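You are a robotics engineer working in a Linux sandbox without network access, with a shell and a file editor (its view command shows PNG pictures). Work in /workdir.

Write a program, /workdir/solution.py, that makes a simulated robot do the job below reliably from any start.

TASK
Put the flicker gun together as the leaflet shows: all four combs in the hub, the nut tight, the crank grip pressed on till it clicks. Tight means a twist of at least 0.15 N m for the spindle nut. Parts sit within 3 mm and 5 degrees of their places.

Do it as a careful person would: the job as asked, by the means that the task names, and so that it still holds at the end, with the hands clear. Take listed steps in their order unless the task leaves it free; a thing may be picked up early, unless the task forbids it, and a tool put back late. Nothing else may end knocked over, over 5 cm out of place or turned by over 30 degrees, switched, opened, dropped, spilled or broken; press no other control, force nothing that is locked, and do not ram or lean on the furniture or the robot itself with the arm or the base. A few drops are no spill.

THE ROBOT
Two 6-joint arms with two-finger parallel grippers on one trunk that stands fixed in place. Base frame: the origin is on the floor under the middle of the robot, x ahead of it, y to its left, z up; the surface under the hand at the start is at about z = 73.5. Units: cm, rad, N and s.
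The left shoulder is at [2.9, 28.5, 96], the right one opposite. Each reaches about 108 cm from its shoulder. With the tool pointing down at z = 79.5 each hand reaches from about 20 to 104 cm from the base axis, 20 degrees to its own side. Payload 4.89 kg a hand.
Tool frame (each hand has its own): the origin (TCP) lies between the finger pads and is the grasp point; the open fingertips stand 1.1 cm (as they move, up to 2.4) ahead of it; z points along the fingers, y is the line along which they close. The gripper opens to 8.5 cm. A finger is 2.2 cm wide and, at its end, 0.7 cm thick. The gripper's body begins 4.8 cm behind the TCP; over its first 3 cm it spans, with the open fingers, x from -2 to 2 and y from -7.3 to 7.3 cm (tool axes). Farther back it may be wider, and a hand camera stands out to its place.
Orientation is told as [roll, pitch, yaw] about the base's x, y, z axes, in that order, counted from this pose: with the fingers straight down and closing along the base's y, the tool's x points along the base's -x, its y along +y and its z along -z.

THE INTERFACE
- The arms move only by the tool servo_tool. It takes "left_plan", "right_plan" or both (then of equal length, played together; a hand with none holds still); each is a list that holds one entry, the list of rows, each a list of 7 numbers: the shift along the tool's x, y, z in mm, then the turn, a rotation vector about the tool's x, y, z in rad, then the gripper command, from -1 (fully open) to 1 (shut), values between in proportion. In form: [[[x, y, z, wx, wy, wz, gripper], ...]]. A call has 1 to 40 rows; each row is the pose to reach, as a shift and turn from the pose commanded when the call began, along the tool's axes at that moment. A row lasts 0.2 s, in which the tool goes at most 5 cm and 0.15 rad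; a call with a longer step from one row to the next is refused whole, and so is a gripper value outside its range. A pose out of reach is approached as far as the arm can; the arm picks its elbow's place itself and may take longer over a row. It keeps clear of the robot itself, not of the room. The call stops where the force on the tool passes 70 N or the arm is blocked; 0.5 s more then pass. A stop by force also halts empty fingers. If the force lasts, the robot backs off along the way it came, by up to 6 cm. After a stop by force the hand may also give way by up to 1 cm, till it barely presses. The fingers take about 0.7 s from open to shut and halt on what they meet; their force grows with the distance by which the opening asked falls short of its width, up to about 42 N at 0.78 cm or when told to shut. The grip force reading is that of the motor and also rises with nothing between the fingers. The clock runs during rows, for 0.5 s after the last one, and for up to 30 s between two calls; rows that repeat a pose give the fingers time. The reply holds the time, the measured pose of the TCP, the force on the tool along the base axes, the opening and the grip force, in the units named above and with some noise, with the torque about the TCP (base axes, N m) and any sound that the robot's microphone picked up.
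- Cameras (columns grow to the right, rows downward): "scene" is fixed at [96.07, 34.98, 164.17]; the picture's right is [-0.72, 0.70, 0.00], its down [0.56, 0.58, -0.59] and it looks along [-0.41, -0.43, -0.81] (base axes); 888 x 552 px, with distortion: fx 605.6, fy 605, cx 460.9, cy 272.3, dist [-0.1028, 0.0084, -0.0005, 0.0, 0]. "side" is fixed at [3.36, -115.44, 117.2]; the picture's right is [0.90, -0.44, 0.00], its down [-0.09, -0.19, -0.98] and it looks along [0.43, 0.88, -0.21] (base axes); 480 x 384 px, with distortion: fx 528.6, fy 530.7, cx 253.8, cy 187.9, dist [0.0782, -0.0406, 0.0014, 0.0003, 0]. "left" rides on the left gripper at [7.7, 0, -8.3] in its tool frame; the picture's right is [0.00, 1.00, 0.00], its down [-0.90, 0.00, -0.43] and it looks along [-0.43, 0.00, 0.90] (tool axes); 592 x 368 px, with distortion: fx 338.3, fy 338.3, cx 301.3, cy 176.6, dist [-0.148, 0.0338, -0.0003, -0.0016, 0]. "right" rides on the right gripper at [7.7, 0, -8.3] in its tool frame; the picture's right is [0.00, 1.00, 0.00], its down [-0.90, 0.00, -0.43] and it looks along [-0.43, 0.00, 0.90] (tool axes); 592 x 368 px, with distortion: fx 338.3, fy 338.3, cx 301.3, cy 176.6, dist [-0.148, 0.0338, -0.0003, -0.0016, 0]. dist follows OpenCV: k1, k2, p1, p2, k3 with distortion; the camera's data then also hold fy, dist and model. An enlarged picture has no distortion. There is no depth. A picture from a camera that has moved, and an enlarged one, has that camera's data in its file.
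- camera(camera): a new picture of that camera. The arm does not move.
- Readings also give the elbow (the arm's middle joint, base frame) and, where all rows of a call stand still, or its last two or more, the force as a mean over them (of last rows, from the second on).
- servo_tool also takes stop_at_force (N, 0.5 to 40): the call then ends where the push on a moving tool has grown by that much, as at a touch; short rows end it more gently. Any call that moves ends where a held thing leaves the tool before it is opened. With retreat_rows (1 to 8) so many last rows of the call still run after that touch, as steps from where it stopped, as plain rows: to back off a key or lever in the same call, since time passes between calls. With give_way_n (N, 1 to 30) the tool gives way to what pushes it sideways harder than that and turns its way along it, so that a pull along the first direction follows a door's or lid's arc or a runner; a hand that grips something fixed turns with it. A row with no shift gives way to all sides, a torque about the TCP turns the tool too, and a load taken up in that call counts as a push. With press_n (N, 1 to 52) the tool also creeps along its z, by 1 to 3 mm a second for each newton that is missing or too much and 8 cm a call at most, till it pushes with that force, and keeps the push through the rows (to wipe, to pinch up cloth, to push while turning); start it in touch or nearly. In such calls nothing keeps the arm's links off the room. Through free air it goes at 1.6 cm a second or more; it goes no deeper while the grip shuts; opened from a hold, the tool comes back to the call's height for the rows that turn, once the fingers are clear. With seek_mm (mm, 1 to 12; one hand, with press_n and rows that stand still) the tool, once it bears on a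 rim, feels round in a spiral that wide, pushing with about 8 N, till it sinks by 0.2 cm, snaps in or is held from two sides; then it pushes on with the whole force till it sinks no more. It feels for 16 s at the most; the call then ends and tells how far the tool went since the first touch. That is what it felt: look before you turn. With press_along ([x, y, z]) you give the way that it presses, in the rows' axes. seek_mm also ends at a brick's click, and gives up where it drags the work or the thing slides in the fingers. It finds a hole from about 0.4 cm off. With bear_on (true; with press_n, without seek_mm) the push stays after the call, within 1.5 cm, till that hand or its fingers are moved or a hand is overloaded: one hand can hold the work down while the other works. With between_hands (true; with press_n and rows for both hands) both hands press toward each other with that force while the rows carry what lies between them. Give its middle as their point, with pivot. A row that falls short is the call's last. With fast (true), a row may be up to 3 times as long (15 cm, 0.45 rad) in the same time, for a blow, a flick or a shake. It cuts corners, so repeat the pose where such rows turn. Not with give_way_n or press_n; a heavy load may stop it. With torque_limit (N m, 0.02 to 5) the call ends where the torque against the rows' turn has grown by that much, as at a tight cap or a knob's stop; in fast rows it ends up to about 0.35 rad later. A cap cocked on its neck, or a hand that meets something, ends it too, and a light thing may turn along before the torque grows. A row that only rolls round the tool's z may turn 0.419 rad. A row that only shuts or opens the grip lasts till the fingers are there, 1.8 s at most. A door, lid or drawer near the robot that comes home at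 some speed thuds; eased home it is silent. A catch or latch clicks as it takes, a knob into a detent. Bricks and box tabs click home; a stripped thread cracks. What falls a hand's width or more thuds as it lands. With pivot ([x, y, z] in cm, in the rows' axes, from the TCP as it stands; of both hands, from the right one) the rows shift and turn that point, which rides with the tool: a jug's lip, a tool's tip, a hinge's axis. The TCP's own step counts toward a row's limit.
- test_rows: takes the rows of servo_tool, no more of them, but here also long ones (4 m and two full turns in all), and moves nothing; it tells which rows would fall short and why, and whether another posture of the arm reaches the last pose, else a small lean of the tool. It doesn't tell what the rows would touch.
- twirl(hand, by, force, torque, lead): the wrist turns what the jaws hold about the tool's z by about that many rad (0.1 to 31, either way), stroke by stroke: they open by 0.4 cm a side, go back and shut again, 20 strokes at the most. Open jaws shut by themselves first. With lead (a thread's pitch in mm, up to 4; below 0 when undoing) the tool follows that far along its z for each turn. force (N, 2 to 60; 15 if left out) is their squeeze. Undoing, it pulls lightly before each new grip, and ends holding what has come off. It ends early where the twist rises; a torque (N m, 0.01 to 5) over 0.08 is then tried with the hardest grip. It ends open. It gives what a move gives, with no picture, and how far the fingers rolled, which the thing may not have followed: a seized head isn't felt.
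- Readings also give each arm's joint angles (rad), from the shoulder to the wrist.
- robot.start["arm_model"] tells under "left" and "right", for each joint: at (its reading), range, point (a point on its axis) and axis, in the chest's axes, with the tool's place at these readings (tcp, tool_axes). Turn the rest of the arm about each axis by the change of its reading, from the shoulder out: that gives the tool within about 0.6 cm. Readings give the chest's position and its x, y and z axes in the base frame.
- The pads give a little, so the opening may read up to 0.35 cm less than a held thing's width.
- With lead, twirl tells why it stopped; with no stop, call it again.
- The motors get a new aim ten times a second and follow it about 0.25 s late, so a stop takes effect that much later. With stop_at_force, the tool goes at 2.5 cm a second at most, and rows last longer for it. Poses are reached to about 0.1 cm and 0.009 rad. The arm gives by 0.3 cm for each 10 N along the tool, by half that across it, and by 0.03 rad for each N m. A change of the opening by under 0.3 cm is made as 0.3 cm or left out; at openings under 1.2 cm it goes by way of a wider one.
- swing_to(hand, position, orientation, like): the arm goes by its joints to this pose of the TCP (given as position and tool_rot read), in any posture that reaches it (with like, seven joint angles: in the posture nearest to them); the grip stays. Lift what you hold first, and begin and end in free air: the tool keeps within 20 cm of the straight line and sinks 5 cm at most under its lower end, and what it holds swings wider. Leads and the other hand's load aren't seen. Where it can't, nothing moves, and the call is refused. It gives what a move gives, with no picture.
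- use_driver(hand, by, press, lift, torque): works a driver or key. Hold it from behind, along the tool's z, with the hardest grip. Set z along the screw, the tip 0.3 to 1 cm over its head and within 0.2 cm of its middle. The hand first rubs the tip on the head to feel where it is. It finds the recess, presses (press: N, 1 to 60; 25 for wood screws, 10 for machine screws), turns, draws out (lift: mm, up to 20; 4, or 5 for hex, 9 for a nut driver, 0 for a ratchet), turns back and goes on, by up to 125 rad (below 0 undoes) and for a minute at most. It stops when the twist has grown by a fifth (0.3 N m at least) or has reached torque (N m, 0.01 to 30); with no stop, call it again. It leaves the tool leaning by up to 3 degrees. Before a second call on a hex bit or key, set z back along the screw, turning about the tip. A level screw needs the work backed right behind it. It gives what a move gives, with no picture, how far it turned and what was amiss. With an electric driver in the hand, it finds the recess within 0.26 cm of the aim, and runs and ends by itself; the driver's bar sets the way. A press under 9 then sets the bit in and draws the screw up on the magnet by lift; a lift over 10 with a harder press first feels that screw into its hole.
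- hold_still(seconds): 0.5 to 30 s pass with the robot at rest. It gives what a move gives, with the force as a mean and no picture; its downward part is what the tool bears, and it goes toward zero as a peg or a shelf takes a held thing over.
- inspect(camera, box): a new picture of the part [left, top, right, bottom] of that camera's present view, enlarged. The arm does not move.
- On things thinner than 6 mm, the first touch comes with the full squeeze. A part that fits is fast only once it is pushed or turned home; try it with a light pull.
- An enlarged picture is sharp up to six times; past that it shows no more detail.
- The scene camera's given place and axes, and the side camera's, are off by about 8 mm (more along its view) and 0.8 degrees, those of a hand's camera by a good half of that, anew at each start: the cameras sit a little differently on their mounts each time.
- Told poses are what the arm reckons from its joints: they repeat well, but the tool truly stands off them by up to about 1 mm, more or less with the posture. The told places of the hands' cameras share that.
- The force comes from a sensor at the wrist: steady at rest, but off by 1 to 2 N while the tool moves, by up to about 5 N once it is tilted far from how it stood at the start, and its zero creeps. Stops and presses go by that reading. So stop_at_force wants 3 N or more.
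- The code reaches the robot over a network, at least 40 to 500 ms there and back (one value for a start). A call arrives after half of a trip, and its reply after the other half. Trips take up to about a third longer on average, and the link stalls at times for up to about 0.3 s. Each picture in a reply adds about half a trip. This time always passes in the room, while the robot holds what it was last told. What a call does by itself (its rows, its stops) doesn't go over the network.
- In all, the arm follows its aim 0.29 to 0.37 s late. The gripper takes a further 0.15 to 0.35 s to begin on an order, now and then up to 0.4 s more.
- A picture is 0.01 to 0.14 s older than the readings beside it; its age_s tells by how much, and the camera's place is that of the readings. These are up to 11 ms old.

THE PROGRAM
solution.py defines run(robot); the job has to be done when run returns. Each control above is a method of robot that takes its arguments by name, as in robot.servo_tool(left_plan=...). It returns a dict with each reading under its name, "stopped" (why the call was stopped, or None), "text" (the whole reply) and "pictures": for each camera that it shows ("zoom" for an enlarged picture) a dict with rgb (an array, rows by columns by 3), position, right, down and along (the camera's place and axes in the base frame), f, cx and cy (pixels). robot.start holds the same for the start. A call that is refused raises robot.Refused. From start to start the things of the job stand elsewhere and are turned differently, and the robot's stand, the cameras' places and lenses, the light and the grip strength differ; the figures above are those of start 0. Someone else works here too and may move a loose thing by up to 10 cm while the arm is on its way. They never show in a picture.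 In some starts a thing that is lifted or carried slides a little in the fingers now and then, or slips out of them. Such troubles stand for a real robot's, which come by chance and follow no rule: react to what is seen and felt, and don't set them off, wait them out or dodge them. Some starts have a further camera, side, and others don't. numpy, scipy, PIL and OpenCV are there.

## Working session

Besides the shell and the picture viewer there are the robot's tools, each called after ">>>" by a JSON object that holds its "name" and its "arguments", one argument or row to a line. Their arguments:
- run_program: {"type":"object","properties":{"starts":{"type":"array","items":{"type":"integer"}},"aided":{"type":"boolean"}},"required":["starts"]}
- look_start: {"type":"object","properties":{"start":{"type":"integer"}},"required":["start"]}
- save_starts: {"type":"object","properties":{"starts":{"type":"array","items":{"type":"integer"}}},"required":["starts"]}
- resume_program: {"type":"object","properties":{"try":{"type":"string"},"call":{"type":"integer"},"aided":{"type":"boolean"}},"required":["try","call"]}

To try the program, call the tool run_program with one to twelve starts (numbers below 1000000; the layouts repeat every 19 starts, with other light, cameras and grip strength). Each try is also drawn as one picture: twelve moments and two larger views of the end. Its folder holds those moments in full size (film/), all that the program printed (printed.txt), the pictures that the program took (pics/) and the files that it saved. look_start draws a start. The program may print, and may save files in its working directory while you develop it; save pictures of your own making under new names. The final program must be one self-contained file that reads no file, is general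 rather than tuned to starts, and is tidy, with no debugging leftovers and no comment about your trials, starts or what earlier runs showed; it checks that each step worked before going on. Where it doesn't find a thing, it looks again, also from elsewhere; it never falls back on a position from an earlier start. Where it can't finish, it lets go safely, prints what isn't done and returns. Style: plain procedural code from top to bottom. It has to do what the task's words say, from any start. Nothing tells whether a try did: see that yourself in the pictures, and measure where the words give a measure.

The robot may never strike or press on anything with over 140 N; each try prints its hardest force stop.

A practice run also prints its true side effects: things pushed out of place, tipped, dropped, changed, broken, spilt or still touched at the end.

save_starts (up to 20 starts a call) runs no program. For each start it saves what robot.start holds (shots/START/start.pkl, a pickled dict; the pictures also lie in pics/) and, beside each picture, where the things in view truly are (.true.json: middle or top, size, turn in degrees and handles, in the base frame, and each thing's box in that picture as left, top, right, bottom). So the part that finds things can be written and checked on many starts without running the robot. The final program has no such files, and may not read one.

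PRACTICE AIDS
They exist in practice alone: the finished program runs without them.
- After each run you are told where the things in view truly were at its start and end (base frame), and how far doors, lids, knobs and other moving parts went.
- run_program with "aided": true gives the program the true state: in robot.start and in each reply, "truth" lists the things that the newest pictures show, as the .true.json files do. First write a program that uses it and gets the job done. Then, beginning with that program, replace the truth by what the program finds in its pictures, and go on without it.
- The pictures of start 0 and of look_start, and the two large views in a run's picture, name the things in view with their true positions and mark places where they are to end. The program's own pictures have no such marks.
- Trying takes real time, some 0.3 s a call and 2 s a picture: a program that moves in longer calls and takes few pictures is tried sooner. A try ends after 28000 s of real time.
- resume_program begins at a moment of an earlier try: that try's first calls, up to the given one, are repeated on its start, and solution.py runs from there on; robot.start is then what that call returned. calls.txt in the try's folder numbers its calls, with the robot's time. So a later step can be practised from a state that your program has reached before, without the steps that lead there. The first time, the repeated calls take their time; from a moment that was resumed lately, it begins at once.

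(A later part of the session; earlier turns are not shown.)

```bash
cd /workdir; ls dev; wc -l dev/p*.py; cat dev/mk.sh; ls runs/031_start167
```

```text
dbg.py
flipdev.py
lib0.py
mk.sh
mos.py
off.py
old
p1_geom.py
p2_fit.py
p3_arm.py
p4_plan.py
p5_see.py
p6_job.py
t4.py
t5.py
t6.py
t7.py
t8.py
t9.py
vis0.py
  294 dev/p1_geom.py
  189 dev/p2_fit.py
  217 dev/p3_arm.py
  226 dev/p4_plan.py
  404 dev/p5_see.py
  344 dev/p6_job.py
 1674 total
#!/bin/bash
cd /workdir/dev; cat p[0-9]_*.py "$@" > ../solution.py; python3 -c "import ast;ast.parse(open('../solution.py').read())"
calls.txt
film
film.png
log.txt
pics
printed.txt
solution.py
state_c130.pkl
state_c162.pkl
state_c195.pkl
state_c2.pkl
state_c227.pkl
state_c260.pkl
state_c295.pkl
state_c334.pkl
state_c365.pkl
state_c445.pkl
state_c512.pkl
state_c548.pkl
state_c584.pkl
state_c619.pkl
state_c654.pkl
state_c693.pkl
state_c729.pkl
state_c765.pkl
state_c800.pkl
state_c835.pkl
state_c97.pkl
v001_survey_scan.jpg
v001_survey_scan.pkl
v002_survey_scan.jpg
v002_survey_scan.pkl
v003_survey_scan.jpg
v003_survey_scan.pkl
v004_survey_scan.jpg
v004_survey_scan.pkl
v005_survey_scan.jpg
v005_survey_scan.pkl
v006_survey_scan.jpg
v006_survey_scan.pkl
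v007_survey_scan.jpg
v007_survey_scan.pkl
v008_survey_scan.jpg
v008_survey_scan.pkl
v009_survey_scan.jpg
v009_survey_scan.pkl
v010_survey_calibrate.pkl
v011_survey_calibrate.pkl
v012_survey_calibrate.pkl
v013_survey_calibrate.pkl
v014_survey_calibrate.pkl
v015_survey_calibrate.pkl
v016_survey_calibrate.pkl
v017_survey_calibrate.pkl
v018_survey_inspect_gun.jpg
v018_survey_inspect_gun.pkl
v018_survey_inspect_gun_part.jpg
v019_survey_inspect_gun.jpg
v019_survey_inspect_gun.pkl
v019_survey_inspect_gun_part.jpg
v020_survey_examine.jpg
v020_survey_examine.pkl
v021_survey_examine.jpg
v021_survey_examine.pkl
v022_survey_examine.jpg
v022_survey_examine.pkl
v023_survey_examine.jpg
v023_survey_examine.pkl
v024_survey_examine.jpg
v024_survey_examine.pkl
v025_survey_examine.jpg
v025_survey_examine.pkl
v026_survey_examine.jpg
v026_survey_examine.pkl
v027_survey_examine.jpg
v027_survey_examine.pkl
v028_survey_examine.jpg
v028_survey_examine.pkl
v029_survey_examine.jpg
v029_survey_examine.pkl
v030_survey_examine.jpg
v030_survey_examine.pkl
v031_survey_examine.jpg
v031_survey_examine.pkl
v032_survey_examine.jpg
v032_survey_examine.pkl
v033_survey_examine.jpg
v033_survey_examine.pkl
v034_survey_examine.jpg
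v034_survey_examine.pkl
v035_survey_examine.jpg
v035_survey_examine.pkl
v036_survey_examine.jpg
v036_survey_examine.pkl
v037_survey_examine.jpg
v037_survey_examine.pkl
v038_survey_examine.jpg
v038_survey_examine.pkl
v039_survey_examine.jpg
v039_survey_examine.pkl
v040_hub_take.jpg
v040_hub_take.pkl
v041_hub_take.jpg
v041_hub_take.pkl
v042_hub_take.jpg
v042_hub_take.pkl
v043_hub_carry.jpg
v043_hub_carry.pkl
v044_hub_carry.jpg
v044_hub_carry.pkl
v045_hub_check_seat.jpg
v045_hub_check_seat.pkl
v046_hub_inspect_gun.jpg
v046_hub_inspect_gun.pkl
v046_hub_inspect_gun_part.jpg
v047_hub_inspect_gun.jpg
v047_hub_inspect_gun.pkl
v047_hub_inspect_gun_part.jpg
v048_comb_take.jpg
v048_comb_take.pkl
v049_comb_take.jpg
v049_comb_take.pkl
v050_comb_take.jpg
v050_comb_take.pkl
v051_comb_carry.jpg
v051_comb_carry.pkl
v052_comb_carry.jpg
v052_comb_carry.pkl
v053_comb_check_seat.jpg
v053_comb_check_seat.pkl
v054_comb_inspect_gun.jpg
v054_comb_inspect_gun.pkl
v054_comb_inspect_gun_part.jpg
v055_comb_inspect_gun.jpg
v055_comb_inspect_gun.pkl
v055_comb_inspect_gun_part.jpg
v056_comb_take.jpg
v056_comb_take.pkl
v057_comb_take.jpg
v057_comb_take.pkl
v058_comb_take.jpg
v058_comb_take.pkl
v059_comb_carry.jpg
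v059_comb_carry.pkl
v060_comb_carry.jpg
v060_comb_carry.pkl
v061_comb_check_seat.jpg
v061_comb_check_seat.pkl
v062_comb_inspect_gun.jpg
v062_comb_inspect_gun.pkl
v062_comb_inspect_gun_part.jpg
v063_comb_inspect_gun.jpg
v063_comb_inspect_gun.pkl
v063_comb_inspect_gun_part.jpg
v064_comb_take.jpg
v064_comb_take.pkl
v065_comb_take.jpg
v065_comb_take.pkl
v066_comb_take.jpg
v066_comb_take.pkl
v067_comb_carry.jpg
v067_comb_carry.pkl
v068_comb_carry.jpg
v068_comb_carry.pkl
v069_comb_check_seat.jpg
v069_comb_check_seat.pkl
v070_comb_inspect_gun.jpg
v070_comb_inspect_gun.pkl
v070_comb_inspect_gun_part.jpg
v071_comb_inspect_gun.jpg
v071_comb_inspect_gun.pkl
v071_comb_inspect_gun_part.jpg
v072_comb_take.jpg
v072_comb_take.pkl
v073_comb_take.jpg
v073_comb_take.pkl
v074_comb_take.jpg
v074_comb_take.pkl
v075_comb_carry.jpg
v075_comb_carry.pkl
v076_comb_carry.jpg
v076_comb_carry.pkl
v077_comb_check_seat.jpg
v077_comb_check_seat.pkl
v078_comb_inspect_gun.jpg
v078_comb_inspect_gun.pkl
v078_comb_inspect_gun_part.jpg
v079_comb_inspect_gun.jpg
v079_comb_inspect_gun.pkl
v079_comb_inspect_gun_part.jpg
v080_roller_take.jpg
v080_roller_take.pkl
v081_roller_take.jpg
v081_roller_take.pkl
v082_roller_take.jpg
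v082_roller_take.pkl
v083_roller_carry.jpg
v083_roller_carry.pkl
v084_roller_carry.jpg
v084_roller_carry.pkl
v085_roller_check_seat.jpg
v085_roller_check_seat.pkl
v086_roller_inspect_gun.jpg
v086_roller_inspect_gun.pkl
v086_roller_inspect_gun_part.jpg
v087_roller_inspect_gun.jpg
v087_roller_inspect_gun.pkl
v087_roller_inspect_gun_part.jpg
v088_cover_inspect_gun.jpg
v088_cover_inspect_gun.pkl
v089_cover_inspect_gun.jpg
v089_cover_inspect_gun.pkl
v090_cover_take.jpg
v090_cover_take.pkl
v091_cover_take.jpg
v091_cover_take.pkl
v092_cover_take.jpg
v092_cover_take.pkl
v093_cover_carry.jpg
v093_cover_carry.pkl
v094_cover_carry.jpg
v094_cover_carry.pkl
v095_cover_check_seat.pkl
v096_cover_inspect_gun.jpg
v096_cover_inspect_gun.pkl
v096_cover_inspect_gun_part.jpg
v097_cover_inspect_gun.jpg
v097_cover_inspect_gun.pkl
v097_cover_inspect_gun_part.jpg
v098_crank_take.jpg
v098_crank_take.pkl
v099_crank_take.jpg
v099_crank_take.pkl
v100_crank_take.jpg
v100_crank_take.pkl
v101_crank_carry.jpg
v101_crank_carry.pkl
v102_crank_carry.jpg
v102_crank_carry.pkl
v103_crank_check_seat.jpg
v103_crank_check_seat.pkl
v104_crank_inspect_gun.jpg
v104_crank_inspect_gun.pkl
v104_crank_inspect_gun_part.jpg
v105_crank_inspect_gun.jpg
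v105_crank_inspect_gun.pkl
v105_crank_inspect_gun_part.jpg
v106_nut_take.jpg
v106_nut_take.pkl
v107_nut_take.jpg
v107_nut_take.pkl
v108_nut_take.jpg
v108_nut_take.pkl
v109_nut_carry.jpg
v109_nut_carry.pkl
v110_nut_carry.jpg
v110_nut_carry.pkl
v111_nut_take.jpg
v111_nut_take.pkl
v112_nut_take.jpg
v112_nut_take.pkl
v113_nut_take.jpg
v113_nut_take.pkl
v114_survey_scan.jpg
v114_survey_scan.pkl
v115_survey_scan.jpg
v115_survey_scan.pkl
v116_survey_scan.jpg
v116_survey_scan.pkl
v117_survey_scan.jpg
v117_survey_scan.pkl
v118_survey_scan.jpg
v118_survey_scan.pkl
v119_survey_scan.jpg
v119_survey_scan.pkl
v120_survey_scan.jpg
v120_survey_scan.pkl
v121_survey_scan.jpg
v121_survey_scan.pkl
v122_survey_scan.jpg
v122_survey_scan.pkl
v123_survey_inspect_gun.jpg
v123_survey_inspect_gun.pkl
v123_survey_inspect_gun_part.jpg
v124_survey_inspect_gun.jpg
v124_survey_inspect_gun.pkl
v124_survey_inspect_gun_part.jpg
v125_survey_examine.jpg
v125_survey_examine.pkl
v126_survey_examine.jpg
v126_survey_examine.pkl
v127_survey_examine.jpg
v127_survey_examine.pkl
v128_survey_examine.jpg
v128_survey_examine.pkl
v129_nut_take.jpg
v129_nut_take.pkl
v130_nut_take.jpg
v130_nut_take.pkl
v131_nut_take.jpg
v131_nut_take.pkl
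v132_nut_carry.jpg
v132_nut_carry.pkl
v133_nut_carry.jpg
v133_nut_carry.pkl
v134_survey_scan.jpg
v134_survey_scan.pkl
v135_survey_scan.jpg
v135_survey_scan.pkl
v136_survey_scan.jpg
v136_survey_scan.pkl
v137_survey_scan.jpg
v137_survey_scan.pkl
v138_survey_scan.jpg
v138_survey_scan.pkl
v139_survey_scan.jpg
v139_survey_scan.pkl
v140_survey_scan.jpg
v140_survey_scan.pkl
v141_survey_scan.jpg
v141_survey_scan.pkl
v142_survey_scan.jpg
v142_survey_scan.pkl
v143_survey_inspect_gun.jpg
v143_survey_inspect_gun.pkl
v143_survey_inspect_gun_part.jpg
v144_survey_inspect_gun.jpg
v144_survey_inspect_gun.pkl
v144_survey_inspect_gun_part.jpg
v145_survey_examine.jpg
v145_survey_examine.pkl
v146_survey_examine.jpg
v146_survey_examine.pkl
v147_survey_examine.jpg
v147_survey_examine.pkl
v148_survey_examine.jpg
v148_survey_examine.pkl
v149_survey_scan.jpg
v149_survey_scan.pkl
v150_survey_scan.jpg
v150_survey_scan.pkl
v151_survey_scan.jpg
v151_survey_scan.pkl
v152_survey_scan.jpg
v152_survey_scan.pkl
v153_survey_scan.jpg
v153_survey_scan.pkl
v154_survey_scan.jpg
v154_survey_scan.pkl
v155_survey_scan.jpg
v155_survey_scan.pkl
v156_survey_scan.jpg
v156_survey_scan.pkl
v157_survey_scan.jpg
v157_survey_scan.pkl
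v158_survey_inspect_gun.jpg
v158_survey_inspect_gun.pkl
v158_survey_inspect_gun_part.jpg
v159_survey_inspect_gun.jpg
v159_survey_inspect_gun.pkl
v159_survey_inspect_gun_part.jpg
v160_survey_examine.jpg
v160_survey_examine.pkl
v161_survey_examine.jpg
v161_survey_examine.pkl
v162_survey_examine.jpg
v162_survey_examine.pkl
v163_survey_examine.jpg
v163_survey_examine.pkl
v164_survey_scan.jpg
v164_survey_scan.pkl
v165_survey_scan.jpg
v165_survey_scan.pkl
v166_survey_scan.jpg
v166_survey_scan.pkl
v167_survey_scan.jpg
v167_survey_scan.pkl
v168_survey_scan.jpg
v168_survey_scan.pkl
v169_survey_scan.jpg
v169_survey_scan.pkl
v170_survey_scan.jpg
v170_survey_scan.pkl
v171_survey_scan.jpg
v171_survey_scan.pkl
v172_survey_scan.jpg
v172_survey_scan.pkl
v173_survey_inspect_gun.jpg
v173_survey_inspect_gun.pkl
v173_survey_inspect_gun_part.jpg
v174_survey_inspect_gun.jpg
v174_survey_inspect_gun.pkl
v174_survey_inspect_gun_part.jpg
v175_survey_examine.jpg
v175_survey_examine.pkl
v176_survey_examine.jpg
v176_survey_examine.pkl
v177_survey_examine.jpg
v177_survey_examine.pkl
v178_survey_examine.jpg
v178_survey_examine.pkl
v179_survey_scan.jpg
v179_survey_scan.pkl
v180_survey_scan.jpg
v180_survey_scan.pkl
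v181_survey_scan.jpg
v181_survey_scan.pkl
v182_survey_scan.jpg
v182_survey_scan.pkl
v183_survey_scan.jpg
v183_survey_scan.pkl
v184_survey_scan.jpg
v184_survey_scan.pkl
v185_survey_scan.jpg
v185_survey_scan.pkl
v186_survey_scan.jpg
v186_survey_scan.pkl
v187_survey_scan.jpg
v187_survey_scan.pkl
v188_survey_inspect_gun.jpg
v188_survey_inspect_gun.pkl
v188_survey_inspect_gun_part.jpg
v189_survey_inspect_gun.jpg
v189_survey_inspect_gun.pkl
v189_survey_inspect_gun_part.jpg
v190_survey_examine.jpg
v190_survey_examine.pkl
v191_survey_examine.jpg
v191_survey_examine.pkl
v192_survey_examine.jpg
v192_survey_examine.pkl
v193_survey_examine.jpg
v193_survey_examine.pkl
v194_survey_scan.jpg
v194_survey_scan.pkl
v195_survey_scan.jpg
v195_survey_scan.pkl
v196_survey_scan.jpg
v196_survey_scan.pkl
v197_survey_scan.jpg
v197_survey_scan.pkl
v198_survey_scan.jpg
v198_survey_scan.pkl
v199_survey_scan.jpg
v199_survey_scan.pkl
v200_survey_scan.jpg
v200_survey_scan.pkl
v201_survey_scan.jpg
v201_survey_scan.pkl
v202_survey_scan.jpg
v202_survey_scan.pkl
v203_survey_inspect_gun.jpg
v203_survey_inspect_gun.pkl
v203_survey_inspect_gun_part.jpg
v204_survey_inspect_gun.jpg
v204_survey_inspect_gun.pkl
v204_survey_inspect_gun_part.jpg
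v205_survey_examine.jpg
v205_survey_examine.pkl
v206_survey_examine.jpg
v206_survey_examine.pkl
v207_survey_examine.jpg
v207_survey_examine.pkl
v208_survey_examine.jpg
v208_survey_examine.pkl
v209_survey_scan.jpg
v209_survey_scan.pkl
v210_survey_scan.jpg
v210_survey_scan.pkl
v211_survey_scan.jpg
v211_survey_scan.pkl
v212_survey_scan.jpg
v212_survey_scan.pkl
v213_survey_scan.jpg
v213_survey_scan.pkl
v214_survey_scan.jpg
v214_survey_scan.pkl
v215_survey_scan.jpg
v215_survey_scan.pkl
v216_survey_scan.jpg
v216_survey_scan.pkl
v217_survey_scan.jpg
v217_survey_scan.pkl
v218_survey_inspect_gun.jpg
v218_survey_inspect_gun.pkl
v218_survey_inspect_gun_part.jpg
v219_survey_inspect_gun.jpg
v219_survey_inspect_gun.pkl
v219_survey_inspect_gun_part.jpg
v220_survey_examine.jpg
v220_survey_examine.pkl
v221_survey_examine.jpg
v221_survey_examine.pkl
v222_survey_examine.jpg
v222_survey_examine.pkl
v223_survey_examine.jpg
v223_survey_examine.pkl
v224_survey_scan.jpg
v224_survey_scan.pkl
v225_survey_scan.jpg
v225_survey_scan.pkl
v226_survey_scan.jpg
v226_survey_scan.pkl
v227_survey_scan.jpg
v227_survey_scan.pkl
v228_survey_scan.jpg
v228_survey_scan.pkl
v229_survey_scan.jpg
v229_survey_scan.pkl
v230_survey_scan.jpg
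v230_survey_scan.pkl
v231_survey_scan.jpg
v231_survey_scan.pkl
v232_survey_scan.jpg
v232_survey_scan.pkl
v233_survey_inspect_gun.jpg
v233_survey_inspect_gun.pkl
v233_survey_inspect_gun_part.jpg
v234_survey_inspect_gun.jpg
v234_survey_inspect_gun.pkl
v234_survey_inspect_gun_part.jpg
v235_survey_examine.jpg
v235_survey_examine.pkl
v236_survey_examine.jpg
v236_survey_examine.pkl
v237_survey_examine.jpg
v237_survey_examine.pkl
v238_survey_examine.jpg
v238_survey_examine.pkl
v239_survey_scan.jpg
v239_survey_scan.pkl
v240_survey_scan.jpg
v240_survey_scan.pkl
v241_survey_scan.jpg
v241_survey_scan.pkl
v242_survey_scan.jpg
v242_survey_scan.pkl
v243_survey_scan.jpg
v243_survey_scan.pkl
v244_survey_scan.jpg
v244_survey_scan.pkl
v245_survey_scan.jpg
v245_survey_scan.pkl
v246_survey_scan.jpg
v246_survey_scan.pkl
v247_survey_scan.jpg
v247_survey_scan.pkl
v248_survey_inspect_gun.jpg
v248_survey_inspect_gun.pkl
v248_survey_inspect_gun_part.jpg
v249_survey_inspect_gun.jpg
v249_survey_inspect_gun.pkl
v249_survey_inspect_gun_part.jpg
v250_survey_examine.jpg
v250_survey_examine.pkl
v251_survey_examine.jpg
v251_survey_examine.pkl
v252_survey_examine.jpg
v252_survey_examine.pkl
v253_survey_examine.jpg
v253_survey_examine.pkl
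v254_survey_scan.jpg
v254_survey_scan.pkl
v255_survey_scan.jpg
v255_survey_scan.pkl
v256_survey_scan.jpg
v256_survey_scan.pkl
v257_survey_scan.jpg
v257_survey_scan.pkl
v258_survey_scan.jpg
v258_survey_scan.pkl
v259_survey_scan.jpg
v259_survey_scan.pkl
v260_survey_scan.jpg
v260_survey_scan.pkl
v261_survey_scan.jpg
v261_survey_scan.pkl
v262_survey_scan.jpg
v262_survey_scan.pkl
v263_survey_inspect_gun.jpg
v263_survey_inspect_gun.pkl
v263_survey_inspect_gun_part.jpg
v264_survey_inspect_gun.jpg
v264_survey_inspect_gun.pkl
v264_survey_inspect_gun_part.jpg
v265_survey_examine.jpg
v265_survey_examine.pkl
v266_survey_examine.jpg
v266_survey_examine.pkl
v267_survey_examine.jpg
v267_survey_examine.pkl
v268_survey_examine.jpg
v268_survey_examine.pkl
v269_survey_scan.jpg
v269_survey_scan.pkl
v270_survey_scan.jpg
v270_survey_scan.pkl
v271_survey_scan.jpg
v271_survey_scan.pkl
v272_survey_scan.jpg
v272_survey_scan.pkl
v273_survey_scan.jpg
v273_survey_scan.pkl
v274_survey_scan.jpg
v274_survey_scan.pkl
v275_survey_scan.jpg
v275_survey_scan.pkl
v276_survey_scan.jpg
v276_survey_scan.pkl
v277_survey_scan.jpg
v277_survey_scan.pkl
v278_survey_inspect_gun.jpg
v278_survey_inspect_gun.pkl
v278_survey_inspect_gun_part.jpg
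v279_survey_inspect_gun.jpg
v279_survey_inspect_gun.pkl
v279_survey_inspect_gun_part.jpg
v280_survey_examine.jpg
v280_survey_examine.pkl
v281_survey_examine.jpg
v281_survey_examine.pkl
v282_survey_examine.jpg
v282_survey_examine.pkl
v283_survey_examine.jpg
v283_survey_examine.pkl
```

```bash
cd /workdir; cat dev/p4_plan.py
```

```text
# ---------------------------------------------------------------- choosing grasps and viewpoints
# A thing is a dict with its name and pose. The parts fitted so far have their poses in the drum's frame.

# The least and the greatest x and y, in the board's frame, that are free: the table stands in a corner of the room.
ROOM = np.array([[-150, -92], [45, 78]])


def gun_parts():
    parts = [{"name": part["name"], "pose": state["drum"] @ part["pose"]} for part in state["fitted"]]
    return [{"name": "drum", "pose": state["drum"]}] + parts


def other_things(thing=None):
    return gun_parts() + [other for other in state["loose"] if other is not thing]


def forget(thing):
    state["loose"] = [other for other in state["loose"] if other is not thing]


def centre_of(thing):
    return apply(thing["pose"], middle(MODELS[thing["name"]]))


def ceiling():
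    """A height that clears everything on the table."""
    things = other_things() if "drum" in state else []
    return max([TABLE + 16] + [points_of(thing["name"], thing["pose"])[:, 2].max() + 1.5 for thing in things])


def past_edge(points):
    """How far the points lie outside the board; negative on it."""
    return (np.abs(apply(inv(state["board"]), points)[..., :2]) - BOARD_OUTLINE[2]).max(-1)


def floor_under(points):
    return state["board"][2, 3] - BOARD_THICKNESS * (past_edge(points) > 0.15)


def wall_gap(points):
    """How far the points are from the bounds of the room round the table."""
    local = apply(inv(state["board"]), points)[:, :2]
    return min((local - ROOM[0]).min(), (ROOM[1] - local).min())


def obstacles(things):
    """Points that fill the things, the board's fittings and the leaflet's place."""
    fittings = MODELS["board"]["edges"][:, :3]
    points = np.vstack([apply(thing["pose"], MODELS[thing["name"]]["edges"][:, :3]) for thing in things]
                       + [apply(state["board"], fittings[fittings[:, 2] > 0.1])])
    points = points[np.argsort(-points[:, 2])]
    tops = points[np.unique(np.round(points[:, :2] / 0.3), axis=0, return_index=True)[1]]
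    columns = np.vstack([tops - depth * UP for depth in range(18)])
    leaflet = [[20 + x, y, 1.5 * x] for x in np.arange(0, 19, 1.5) for y in range(-45, 46, 3)]
    return np.vstack([columns[columns[:, 2] > state["board"][2, 3] - 0.5], apply(state["board"], leaflet)])


def gap(points, hulls):
    return min((points @ planes[:, :3].T + planes[:, 3]).max(1).min(initial=9) for planes in hulls)


def crowding(hand, tool, openings, cloud, least=0.2):
    """How tight it is for the hand at this pose; infinite where it would touch something."""
    corners = apply(tool, np.vstack([piece for opening in openings for piece in gripper_corners(opening)]))
    too_low = max(least - 0.05 - (corners[:, 2] - floor_under(corners)).min(), 0)
    if too_low > 0.2:
        return np.inf
    local = apply(inv(tool), cloud)
    local = local[(np.abs(local - [2, 0, -8]) < [11, 10, 13]).all(1)]
    joints = wrist(hand, tool[:3, 3], tool[:3, 2])[2]
    room = min(*(gap(local, gripper_hulls(opening)) for opening in openings),
               norm(cloud[::4, None] - joints, axis=2).min() - 8.5, wall_gap(corners), wall_gap(joints) - 6.5)
    return np.inf if room < least else 0.8 * max(1 + least - room, 0) ** 2 + 25 * too_low


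# For each part: its width between the pads and the opening to take it with. A comb that has fallen over is
# taken by its spine.
WIDTHS = {"hub": (5.0, 6.6), "comb": (0.2, 2.0), "spine": (0.8, 2.0), "roller": (1.8, 3.4), "cover": (3.15, 5.2),
          "crank": (2.7, 4.4), "nut": (2.65, 4.2), "grip": (3.1, 4.7)}
# For each part: the lowest place on it for a fingertip, the steepest pitch of the hand on it, and the holds,
# best first. A hold is the point (x, z) that the fingers close on and how far their tips pass it.
HOLDS = {"hub": (0, 1.9, [(0, 7.0, 1.1), (0, 7.3, 0.6), (0, 5.8, 0.4), (0, 4.6, 0.4)]),
         "comb": (0, 0.55, [(2.4, 6.6, 1.3), (2.4, 7.2, 1.2), (3.1, 7.5, 0.9), (3.7, 7.7, 0.7)]),
         "roller": (0, 1.9, [(0, 7.2, 1.2), (0, 6.5, 0.2), (0, 6.5, -0.1), (0, 4.8, 0.2)]),
         "cover": (0.45, 0.3, [(0, 1.2, 0.65), (0, 1.2, 0.45)]),
         "crank": (0.1, 0.4, [(0, 0.9, 0.6), (1.8, 0.7, 0.4), (0, 1.2, 0.3)]),
         "nut": (0.1, 1.1, [(0, 1.1, 0.65), (0, 1.1, 0.4), (0, 1.2, 0.25)]),
         "grip": (0, 1.1, [(0, 3.7, 1.1), (0, 3.7, 0.75), (0, 3.8, 0.4)])}
# The holds on parts that stand on their heads, with z counted from the head.
UPTURNED_HOLDS = {"nut": [(0, 0.8, 0.5), (0, 1.35, 0.55)], "grip": [(0, 1.6, 0.8)]}


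def end_for_end(name):
    return turned_about([0, 0, middle(MODELS[name])[2]], PI, 0, 0)


@lru_cache(None)
def holds_on(name, upturned):
    """Tool poses in the part's frame, closing along its y, that leave the part itself clear; and their costs."""
    (width, opening), (lowest, steepest, holds) = WIDTHS[name], HOLDS[name]
    stance, poses, costs = end_for_end(name) if upturned else np.eye(4), [], []
    for rank, (x, z, depth) in enumerate(UPTURNED_HOLDS[name] if upturned else holds):
        for pitch in 0.09 * np.arange(-(steepest // 0.09), steepest // 0.09 + 1):
            for yaw in (0, PI) if name in ("comb", "crank") else (0,):
                pose = pointing([x, 0, z], yaw, pitch) @ shift(0, 0, depth - fingertip(width))
                body = apply(inv(stance @ pose), MODELS[name]["edges"][:, :3])
                if (apply(pose, gripper_corners(width)[0])[:, 2].min() > lowest
                        and gap(body, gripper_hulls(opening)) > 0.25):
                    poses.append(stance @ pose)
                    costs.append(0.5 * rank + (3.0 if name == "comb" and yaw else 0))
    return np.array(poses), np.array(costs)


def spine_holds():
    """Tool poses that pinch a comb's spine from one side, with a corner of a fingertip on the fin; and their costs.

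    The comb's lean in the fingers shows best with the camera over its top end.
    """
    choices = [(side, pitch, z, yaw) for side in (1, -1) for pitch in np.arange(0.65, 1.1, 0.07)
               for z in (3.0, 4.5, 6.0) for yaw in (0, PI)]
    poses = [shift(0, side * (0.03 + 1.12 * np.cos(pitch)), z) @ turn(-side * pitch, 0, 0)
             @ pointing([0, 0, fingertip(0.8)], yaw + PI / 2) for side, pitch, z, yaw in choices]
    return np.array(poses), np.array([0.3 * pose[2, 3] + 2 * (pose[2, 0] < 0) + 2 * (pose[2, 3] < 4) for pose in poses])


def grasps_on(thing):
    """Which of the widths applies, the tool poses in the thing's frame, and their costs."""
    name, upward = thing["name"], thing["pose"][2, :3]
    if name == "comb" and abs(upward[1]) > 0.7:
        return "spine", *spine_holds()
    poses, costs = holds_on(name, name in UPTURNED_HOLDS and upward[2] < -0.5)
    if name in ("comb", "crank"):
        return name, poses, costs
    angles = np.arctan2(upward[1], upward[0]) + np.arange(24) * PI / 12
    if name == "cover":
        angles = (np.arange(8) + 0.5) * PI / 4
    return name, np.concatenate([turn(0, 0, angle) @ poses for angle in angles]), np.tile(costs, len(angles))


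def nearer_hand(point):
    return min(SIDE, key=lambda hand: norm(point - state[hand]["shoulder"]))


def fingertips(tools, opening):
    """The two fingertips of a hand at each of these poses, as columns."""
    return (tools @ np.transpose([[0, side * opening / 2, fingertip(opening), 1] for side in (1, -1)]))[..., :3, :]


def plan(thing, cloud, goals, approach, square_on=False):
    """The easiest way to move the thing to one of the goals, coming down on it from approach above; or None."""
    kind, grasps, costs = grasps_on(thing)
    width, opening = WIDTHS[kind]
    picks, puts = thing["pose"] @ grasps, np.array(goals)[:, None] @ grasps
    slope = np.abs(picks[:, 2, 1])
    costs = costs + np.where(slope > 0.72, np.inf, 8 * slope ** 2 * (tilt_of(thing["pose"]) > 0.6))
    for point in state["blocked"]:
        costs = costs + 2 * np.exp(-((fingertips(picks, opening) - point[:, None]) ** 2).sum(1)).sum(1)
    if square_on:
        costs = np.where(grasps[:, 2, 2] < -0.9999, costs, np.inf)
    favourite, best, least = nearer_hand(centre_of(thing)), None, np.inf
    for hand in sorted(SIDE, key=lambda side: side != favourite):
        totals = (costs + 0.6 * (hand != favourite) + strain(hand, shift(0, 0, 2) @ picks)
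                  + strain(hand, shift(0, 0, approach) @ puts))
        at_pick, weighed = {}, 0
        for index in np.argsort(totals, axis=None):
            goal, grasp = np.unravel_index(index, totals.shape)
            if totals[goal, grasp] >= least or weighed > 600:
                break
            if grasp not in at_pick:
                at_pick[grasp] = crowding(hand, picks[grasp], (width, opening), cloud)
            total = totals[goal, grasp] + at_pick[grasp]
            if total < least:
                weighed += 1
                total += 0.5 * crowding(hand, puts[goal, grasp], (width, width + 1.1), cloud)
            if total < least:
                least = total
                best = {"cost": total, "hand": hand, "kind": kind, "grasp": grasps[grasp], "pose": thing["pose"],
                        "goal": goals[goal]}
    return best


def plan_either_end(thing, goals, approach, square_on=False):
    name, poses, cloud = thing["name"], [thing["pose"]], obstacles(other_things(thing))
    if name in ("hub", "comb", "roller") and "seat" not in thing:
        poses.append(thing["pose"] @ end_for_end(name))
    plans = [plan({"name": name, "pose": pose}, cloud, goals, approach, square_on) for pose in poses]
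    return min(filter(None, plans), key=lambda found: found["cost"], default=None)


def free_place():
    """A clear, level place on the table or the board that both hands reach well."""
    grid = np.mgrid[42:70, -35:36, 0:1].reshape(3, -1).T
    room = cKDTree(obstacles(other_things())[:, :2]).query(grid[:, :2])[0]
    scores = np.minimum(room, 14) + 3 * np.minimum(np.abs(past_edge(grid)), 5) - 0.1 * norm(grid - [54, 0, 0], axis=1)
    return grid[scores.argmax()]


def viewpoints(hand, points, distance, slants, things):
    """Tool poses, well apart, from which the camera has a clear view of the points; others after each survey."""
    centre, cloud, hulls, chosen = points.mean(0), obstacles(things), hulls_of(things), []
    choices = [(yaw, slant, far) for yaw in np.arange(16) * PI / 8 for slant in (0.15, 0.3, 0.45, 0.6, 0.75, 0.9)
               for far in (1, 1.25, 1.6)]
    tools = np.array([viewpoint(centre, distance * far, yaw, slant) for yaw, slant, far in choices])
    yaw, slant, far = np.transpose(choices)
    effort = (strain(hand, tools) + 3 * (far - 1) + np.where(tools[:, 2, 3] < TABLE + 12.5, np.inf, 0)
              + 0.1 * np.abs(wrist_roll(hand, tools) - wrist_roll(hand, tool_pose(hand)))
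              + 0.4 * (state["surveys"] > 1) * np.cos(yaw + 2.4 * state["surveys"]))
    for wanted in slants:
        costs = effort + 8 * (slant - wanted) ** 2
        for tool in chosen:
            apart = Rotation.from_matrix((inv(tool) @ tools)[:, :3, :3]).magnitude()
            costs = costs + 2 * np.maximum(1.6 - apart, 0) ** 2
        best, least = None, np.inf
        for index in np.argsort(costs):
            if costs[index] >= least:
                break
            cost = costs[index] + crowding(hand, tools[index], (FULL_OPENING,), cloud, 2.0)
            if cost < least:
                cost += 6 * hidden(points[::len(points) // 30 + 1], (tools[index] @ CAMERA)[:3, 3], hulls).mean()
            if cost < least:
                best, least = tools[index], cost
        if best is not None:
            chosen.append(best)
    return chosen
```

```bash
cd /workdir; cat dev/p6_job.py; cat tmp/pflip.py
```

```text
# ---------------------------------------------------------------- taking and fitting parts

# A part that stops within this height of its seat has passed everything that it could catch on.
HOME = {"hub": 3.0, "comb": 3.0, "roller": 3.0, "cover": 0.55, "crank": 1.0, "nut": 0.9, "grip": 0.7}
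# How far a comb moves sideways before it takes the hub along, and the angle by which the hub may stand turned.
SLOT_PLAY, MAX_TWIST = 0.08, 0.055
ATTEMPTS = 12


def check_width(hand):
    held, width = state[hand]["held"], reading(hand, "width")
    if abs(width - held["width"]) > min(0.4, 0.6 * held["width"]):
        raise Trouble(f"the fingers read {width} cm, so they don't hold the {held['name']} properly")


def take(thing, choice):
    """Look at the thing with the chosen hand and shut the fingers on it."""
    name, hand, kind, grasp = thing["name"], choice["hand"], choice["kind"], choice["grasp"]
    model, (width, opening) = MODELS[name], WIDTHS[kind]
    views = close_views(hand, thing, 1.5)
    pose, quality = match(model, [choice["pose"]], views, (0.6, 0.6, 0.3), FREE * [0.3, 0.3, 0.3, 1, 1, 1])
    if quality < SURE[name] - 0.1:
        raise Trouble(f"the {name} is no longer where it was seen")
    set_opening(hand, opening)
    travel(hand, shift(0, 0, 5) @ pose @ grasp)
    view = behind(look(hand, points_of(name, pose), 0.8), other_things(thing))
    if match(model, [pose], [view], (0, 0, 0), TIGHT)[1] < 0.35:
        raise Trouble(f"the {name} is no longer where it was seen")
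    pose = refine(model, pose, views + [view], FREE, (6, 4, 3))
    goal = pose @ grasp
    if not move(hand, shift(0, 0, 2.4) @ goal, 1.0, stop_at_force=8):
        settle(hand, shift(0, 0, 2.4) @ goal, within=0.06)
    depth = tool_pose(hand)[2, 3] - goal[2, 3]
    touched = lower(hand, depth + 0.3 * (kind == "spine"), (depth,), 5)
    if touched and tool_pose(hand)[2, 3] - goal[2, 3] > 0.35:
        state["blocked"] += list(fingertips(goal, opening).T)
        rise(hand, 4)
        raise Trouble(f"a finger met something beside the {name}")
    if touched and kind != "spine":
        rise(hand, 0.1)
    set_opening(hand, 0)
    in_hand = inv(tool_pose(hand)) @ pose
    off_middle = apply(in_hand @ grasp, [0, 0, 1.5])[1]
    in_hand = shift(0, -off_middle, 0) @ in_hand
    state[hand]["held"] = {"name": name, "kind": kind, "width": width, "as taken": in_hand, "pose": in_hand}
    forget(thing)
    check_width(hand)


def held_pose(hand):
    return tool_pose(hand) @ state[hand]["held"]["pose"]


def lift(hand):
    state[hand]["held"]["from"] = held_pose(hand)
    if rise(hand, 2.5, 0.4, stop_at_force=15):
        del state[hand]["held"]["from"]
        raise Trouble(f"the {state[hand]['held']['name']} doesn't come free")
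    check_width(hand)


def release(hand):
    set_opening(hand, max(reading(hand, "width"), state[hand]["held"]["width"]) + 1.1)
    state[hand]["held"] = None
    start = tool_pose(hand)
    backed_off = [start @ shift(0, 0, -distance) for distance in (0.3, 0.8, 1.5)]
    follow(hand, backed_off + [shift(0, 0, height) @ backed_off[-1] for height in (1, 2, 3)])


def spun_in_hand(model, pose, views, spin):
    """The pose in the pinch's frame, corrected across the pads and, if it can spin there, about the part's axis."""
    leeway, steps = np.array([0.002, 0.002, spin, 0.005, 0.03, 0.005]), range(-6, 7) if spin > 0.01 else [0]
    guesses = [shift(0, y, 0) @ pose @ turn(0, 0, 0.04 * k) for y in (-0.1, 0, 0.1) for k in steps]
    return max((refine(model, guess, views, leeway, (5, 3)) for guess in guesses),
               key=lambda spun: mean_support(model, spun, views) - 2 * heading(inv(pose) @ spun) ** 2)


def seen_in_hand(held, views):
    """The held part's pose in the tool frame, allowing that it has slid or swung between the pads; and its support."""
    model, kind, axis = MODELS[held["name"]], held["kind"], held["as taken"][:3, 2]
    across = unit(np.cross([0, 1, 0], axis))
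    pinch = frame([0, 0, fingertip(held["width"]) - 1], np.c_[across, np.cross(axis, across), axis])
    views = [{**view, "camera": inv(view["tool"] @ pinch) @ view["camera"],
              "blockers": moved_hulls(view["blockers"], inv(view["tool"] @ pinch))} for view in views]
    spin, swing = 0.1 if kind in ("hub", "spine", "cover", "crank") else 0.002, 0.02 if kind == "nut" else 0.05
    taken = inv(pinch) @ held["as taken"]
    pose = spun_in_hand(model, taken, views, spin)
    model, found = {"comb": SPINE_ENDS, "spine": COMB_RIM}.get(kind, model), []
    for slide in np.arange(-0.2, 2.5, 0.2):
        leeway = np.array([0.005, swing, spin, 0.1 if kind == "spine" else 0.007 + 0.03 * abs(slide), 0.02, 0.2])
        for angle in np.linspace(-0.21, 0.21, 15):
            slid = refine(model, shift(0, 0, -slide) @ turn(0, angle, 0) @ pose, views, leeway, (5, 3), np.zeros(3))
            score = mean_support(model, slid, views) - 0.03 * abs(slide) - (0.1 * angle / swing) ** 2
            found.append((score + (0.5 * mean_support(SPINE_FOOT, slid, views) if kind == "comb" else 0), slid, leeway))
    _, pose, leeway = max(found, key=lambda entry: entry[0])
    pose = refine(model, pose, views, leeway, (3, 3), np.zeros(3))
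    quality = mean_support(model, pose, views)
    if kind != "comb":
        leeway = np.array([0.005, swing, spin, 0.1, 0.1, 0.2])
        other, better = match(model, [pose, taken], views, (0.6, 0.2, 0.9), leeway)
        if better > quality + 0.03:
            pose, quality = other, better
    return pinch @ pose, quality


def carry(hand, goal):
    """Bring the held part over the goal and see, against two backgrounds, how it sits in the hand."""
    held, views = state[hand]["held"], []
    height = ceiling() - points_of(held["name"], goal)[:, 2].min()
    shown = box(-0.4, 0.4, -0.4, 0.4, -0.8, 8.4) if held["name"] == "comb" else MODELS[held["name"]]["edges"][::5, :3]
    for offset in ((-1.5, 1.5 * SIDE[hand], height), (0, 0, height)):
        travel(hand, shift(*offset) @ goal @ inv(held["pose"]))
        check_width(hand)
        views.append(look(hand, apply(held_pose(hand), shown), 0.8))
    pose, quality = seen_in_hand(held, views)
    if quality > 0.25:
        held["pose"] = pose


def check_seat(hand, seat):
    """Look at the seat past the held part, and correct the drum's pose by what shows there."""
    model, name = gun_model(), state[hand]["held"]["name"]
    view = look(hand, apply(state["drum"] @ seat, [0, 0, ENTRIES[name][-1]]), 4.0)
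    view = behind(view, [{"name": name, "pose": view["tool"] @ state[hand]["held"]["pose"]}])
    if visible_edges(model, state["drum"], view)[3].sum() > 200:
        leeway = np.array([1e-5, 1e-5, 0.002, 0.1, 0.1, 0.003])
        drum, quality = match(model, [state["drum"]], [view], (0.3, 0.3, 0), leeway)
        if quality < 0.3:
            raise Trouble("the gun is no longer where it was seen")
        state["drum"] = drum


def sink(hand, goal, entries, home):
    """Lower the held part until it is home or sinks no more, and give its height over the goal."""
    while True:
        before = held_pose(hand)[2, 3] - goal[2, 3]
        if not lower(hand, before + 2.0, [before - entry for entry in (*entries, 0)], 6):
            raise Trouble(f"the {state[hand]['held']['name']} meets nothing where it should come to rest")
        height = held_pose(hand)[2, 3] - goal[2, 3]
        if height < min(home, 1.0) or before - height < 0.12:
            return height


def insert(hand, goal, entries, home, tries):
    """Slide the held part down to the goal; where it catches, lift it and try a little aside. Says if it got there."""
    in_hand, height = state[hand]["held"]["pose"], entries[0] + 0.6
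    rings = [(0, 0)] + [(0.085 * ring, k * PI / (3 * ring)) for ring in (1, 2) for k in range(6 * ring)]
    if move(hand, shift(0, 0, height) @ goal @ inv(in_hand), 0.5, stop_at_force=8):
        return False
    for count, (radius, angle) in enumerate(rings[:tries]):
        twist = turn(0, 0, 0.03 * (0, 1, -1)[count % 3])
        aim = shift(radius * np.cos(angle), radius * np.sin(angle), height) @ goal @ twist
        settle(hand, aim @ inv(in_hand), in_hand[:3, 3])
        height = sink(hand, goal, entries, home)
        if height < home:
            return True
        height += 0.3
        rise(hand, 0.3)
    return False


def set_down(hand, goal):
    """Stand or lay the held part at this pose, and let go once it is borne."""
    carry(hand, goal)
    if not insert(hand, goal, (1.8, 0.3) if state[hand]["held"]["width"] < 0.5 else (0.3,), 0.8, 7):
        lower(hand, 20, (0.3,), 4)
    release(hand)


def put_on(hand, seat):
    """Carry the held part over its seat, given in the drum's frame, and slide it on."""
    name = state[hand]["held"]["name"]
    for tries in (7, 7, 19):
        carry(hand, state["drum"] @ seat)
        check_seat(hand, seat)
        if insert(hand, state["drum"] @ seat, ENTRIES[name], HOME[name], tries):
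            return
        if rise(hand, max(ceiling() - held_pose(hand)[2, 3], 0), 0.5, stop_at_force=12):
            del state[hand]["held"]["from"]
            break
    raise Trouble(f"the {name} catches on its way to its seat")


def square_up(hand):
    """Turn the hub back to the middle of its play by the comb that is held in it, and leave the comb straight."""
    comb, in_hand = held_pose(hand), state[hand]["held"]["pose"]
    straight = comb @ turn(0, 0, -wrap(heading(inv(state["drum"]) @ comb), PI / 2))
    aside = apply(inv(straight), state["drum"][:3, 3])[1]
    for past in (-np.sign(hub_twist()) * SLOT_PLAY, 0):
        settle(hand, straight @ shift(0, aside + past, 0) @ inv(in_hand), in_hand[:3, 3])


def screw_on(hand):
    state[hand]["grip"] = None
    for _ in range(5):
        stopped = call("twirl", hand=hand, by=12, force=20, lead=1.0, torque=0.25)["stopped"]
        if stopped:
            break
    if "torque" not in str(stopped):
        raise Trouble(f"the nut doesn't come tight: {stopped or 'it turns on and on'}")
    state["tight"] = True


def press_on(hand):
    for force in (15, 30, 42, 52):
        if not state["clicked"]:
            follow(hand, [tool_pose(hand)] * 8, press_n=force, press_along=(-tool_pose(hand)[2, :3]).tolist())
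    if not state["clicked"]:
        raise Trouble("the grip doesn't click on")


def choose(thing):
    """How to take the part and where to: to a seat if a grasp allows that, otherwise to a better resting place."""
    name = thing["name"]
    seats = [state["drum"] @ seat for seat in ([thing["seat"]] if "seat" in thing else seats_for(name))]
    choice = plan_either_end(thing, seats, ENTRIES[name][0] + 0.5, name == "nut")
    if choice:
        return {**choice, "seat": inv(state["drum"]) @ choice["goal"]}
    place = free_place()
    for rest in [] if "seat" in thing else RESTS[name]:
        choice = plan_either_end(thing, [resting(name, rest, place, k * PI / 12) for k in range(24)], 5)
        if choice:
            return choice
    raise Trouble(f"no grasp on the {name} is within reach")


def place_part(thing):
    """Take the part to its seat, by way of a resting place if need be, and make it fast."""
    name = thing["name"]
    for _ in range(3):
        choice = choose(thing)
        hand = choice["hand"]
        if state["looked_with"] != hand:
            inspect_gun(hand)
        take(thing, choice)
        if "seat" in choice:
            break
        lift(hand)
        set_down(hand, choice["goal"])
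        thing = {"name": name, "pose": choice["goal"]}
        state["loose"].append(thing)
    else:
        raise Trouble(f"no grasp on the {name} lets it be put on")
    if "seat" not in thing or sink(hand, state["drum"] @ choice["seat"], ENTRIES[name], HOME[name]) > HOME[name]:
        state.update(clicked=False, tight=False)
        lift(hand)
        put_on(hand, choice["seat"])
        del state[hand]["held"]["from"]
    if name == "comb" and abs(hub_twist()) > 0.7 * MAX_TWIST:
        square_up(hand)
    if name == "nut":
        screw_on(hand)
    if name == "grip":
        press_on(hand)
    release(hand)


def is_done(thing):
    """Whether the part is seen to be down on its seat, and was made fast if it has to be."""
    if "seat" not in thing:
        return False
    off = inv(state["drum"] @ thing["seat"]) @ thing["pose"]
    fast = {"nut": state["tight"], "grip": state["clicked"]}.get(thing["name"], True)
    return fast and abs(off[2, 3]) < 0.25 and tilt_of(off) < 0.12


def install(name):
    """Put the next part of this name on the gun, and see that it is on."""
    things = [thing for thing in state["loose"] if thing["name"] == name]
    if not things:
        raise Trouble(f"the {name} isn't seen")
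    thing = max(things, key=lambda thing: ("seat" in thing, centre_of(thing)[2] > TABLE + 8, thing["pose"][0, 3]))
    for _ in range(3):
        if is_done(thing) and (name != "comb" or abs(hub_twist()) < MAX_TWIST):
            break
        place_part(thing)
        thing = find_on_gun(name, inspect_gun(state["looked_with"]))
        if thing is None:
            raise Trouble(f"the {name} isn't seen on the gun")
    if not is_done(thing):
        raise Trouble(f"the {name} isn't seen to be down on its seat")
    forget(thing)
    state["fitted"].append({"name": name, "pose": seated(inv(state["drum"]) @ thing["pose"], thing["seat"])})


def let_go(hand):
    """Empty the hand: what it has lifted goes back to where it came from, or else down on what is beneath it."""
    held = state[hand]["held"]
    if not held:
        return
    call("hold_still", seconds=1.0)
    if state[hand]["grip"] == 1 and reading(hand, "width") > 0.08:
        if "from" in held:
            set_down(hand, held.pop("from"))
            return
        lower(hand, reading(hand, "position")[2] - TABLE, (0,), 4)
    release(hand)


def assemble(name):
    """Install the part; after any trouble, empty the hands, look at everything afresh and try again."""
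    state["blocked"] = []
    for attempt in range(ATTEMPTS):
        try:
            if attempt or not state["fitted"]:
                for hand in SIDE:
                    let_go(hand)
                survey(name)
            install(name)
            return True
        except Trouble as trouble:
            print(f"While fitting the {name}: {trouble}.")
    return False


def withdraw(hand):
    for _ in range(3):
        try:
            let_go(hand)
            park(hand)
            return
        except Trouble as trouble:
            print(f"While clearing the {hand} hand: {trouble}.")


def begin(robot):
    state.clear()
    state.update(robot=robot, reply=robot.start, loose=[], fitted=[], surveys=0, clicked=False, tight=False)
    for hand in SIDE:
        lens = robot.camera(camera=hand)["pictures"][hand]
        axes = Rotation.from_matrix(np.transpose([lens["right"], lens["down"], lens["along"]])).as_matrix()
        state[hand] = {"grip": -1.0, "held": None, "lens": lens, "shoulder": np.array([6.0, 42.0 * SIDE[hand], 96.0]),
                       "mount": inv(tool_pose(hand)) @ frame(lens["position"], axes), "calibrated": False}


def run(robot):
    begin(robot)
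    for name in STEPS:
        if not assemble(name):
            break
    for hand in SIDE:
        withdraw(hand)
    left_over = STEPS[len(state["fitted"]):]
    print("Not fitted: " + ", ".join(left_over) + "." if left_over else "The flicker gun is put together.")
import glob, time
for _f in sorted(glob.glob('/workdir/dev/p[0-9]_*.py')): exec(open(_f).read())
state.update(loose=[],fitted=[],blocked=[],surveys=1)
for h in SIDE: state[h]={'shoulder':np.array([6.0,42.0*SIDE[h],96.0])}
for x,y in ((65,-4),(80,11)):
  state['board']=shift(x,y,74.4); state['drum']=shift(x+0.5,y,74.4)
  for name,k in (('nut',8),('grip',9)):
    state['fitted']=[]
    for n in STEPS[:k]: state['fitted'].append({'name':n,'pose':seats_for(n)[0]})
    for p,dz in (([x-17.4,y+41],0),([x-30,y+10],0),([x-10,y-30],0),([x-5,y],9.2)):
        pose=shift(0,0,dz)@resting(name,(0,PI),p,0.3); out=[]
        for _ in range(4):
            th={'name':name,'pose':pose}; state['loose']=[th]; t=time.process_time()
            try: r=choose(th)
            except Trouble: out.append('none'); break
            tl=lambda T:np.degrees(np.arccos(np.clip(-T[2,2],-1,1)))
            out.append('%s tilt->%.0f tool %.0f/%.0f cost %.1f cpu %.0f'%('D' if 'seat' in r else 'R',np.degrees(tilt_of(r['goal'])),tl(r['pose']@r['grasp']),tl(r['goal']@r['grasp']),r['cost'],time.process_time()-t))
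            if 'seat' in r: break
            pose=r['goal']
        print(name,p,dz,' | '.join(out))
```

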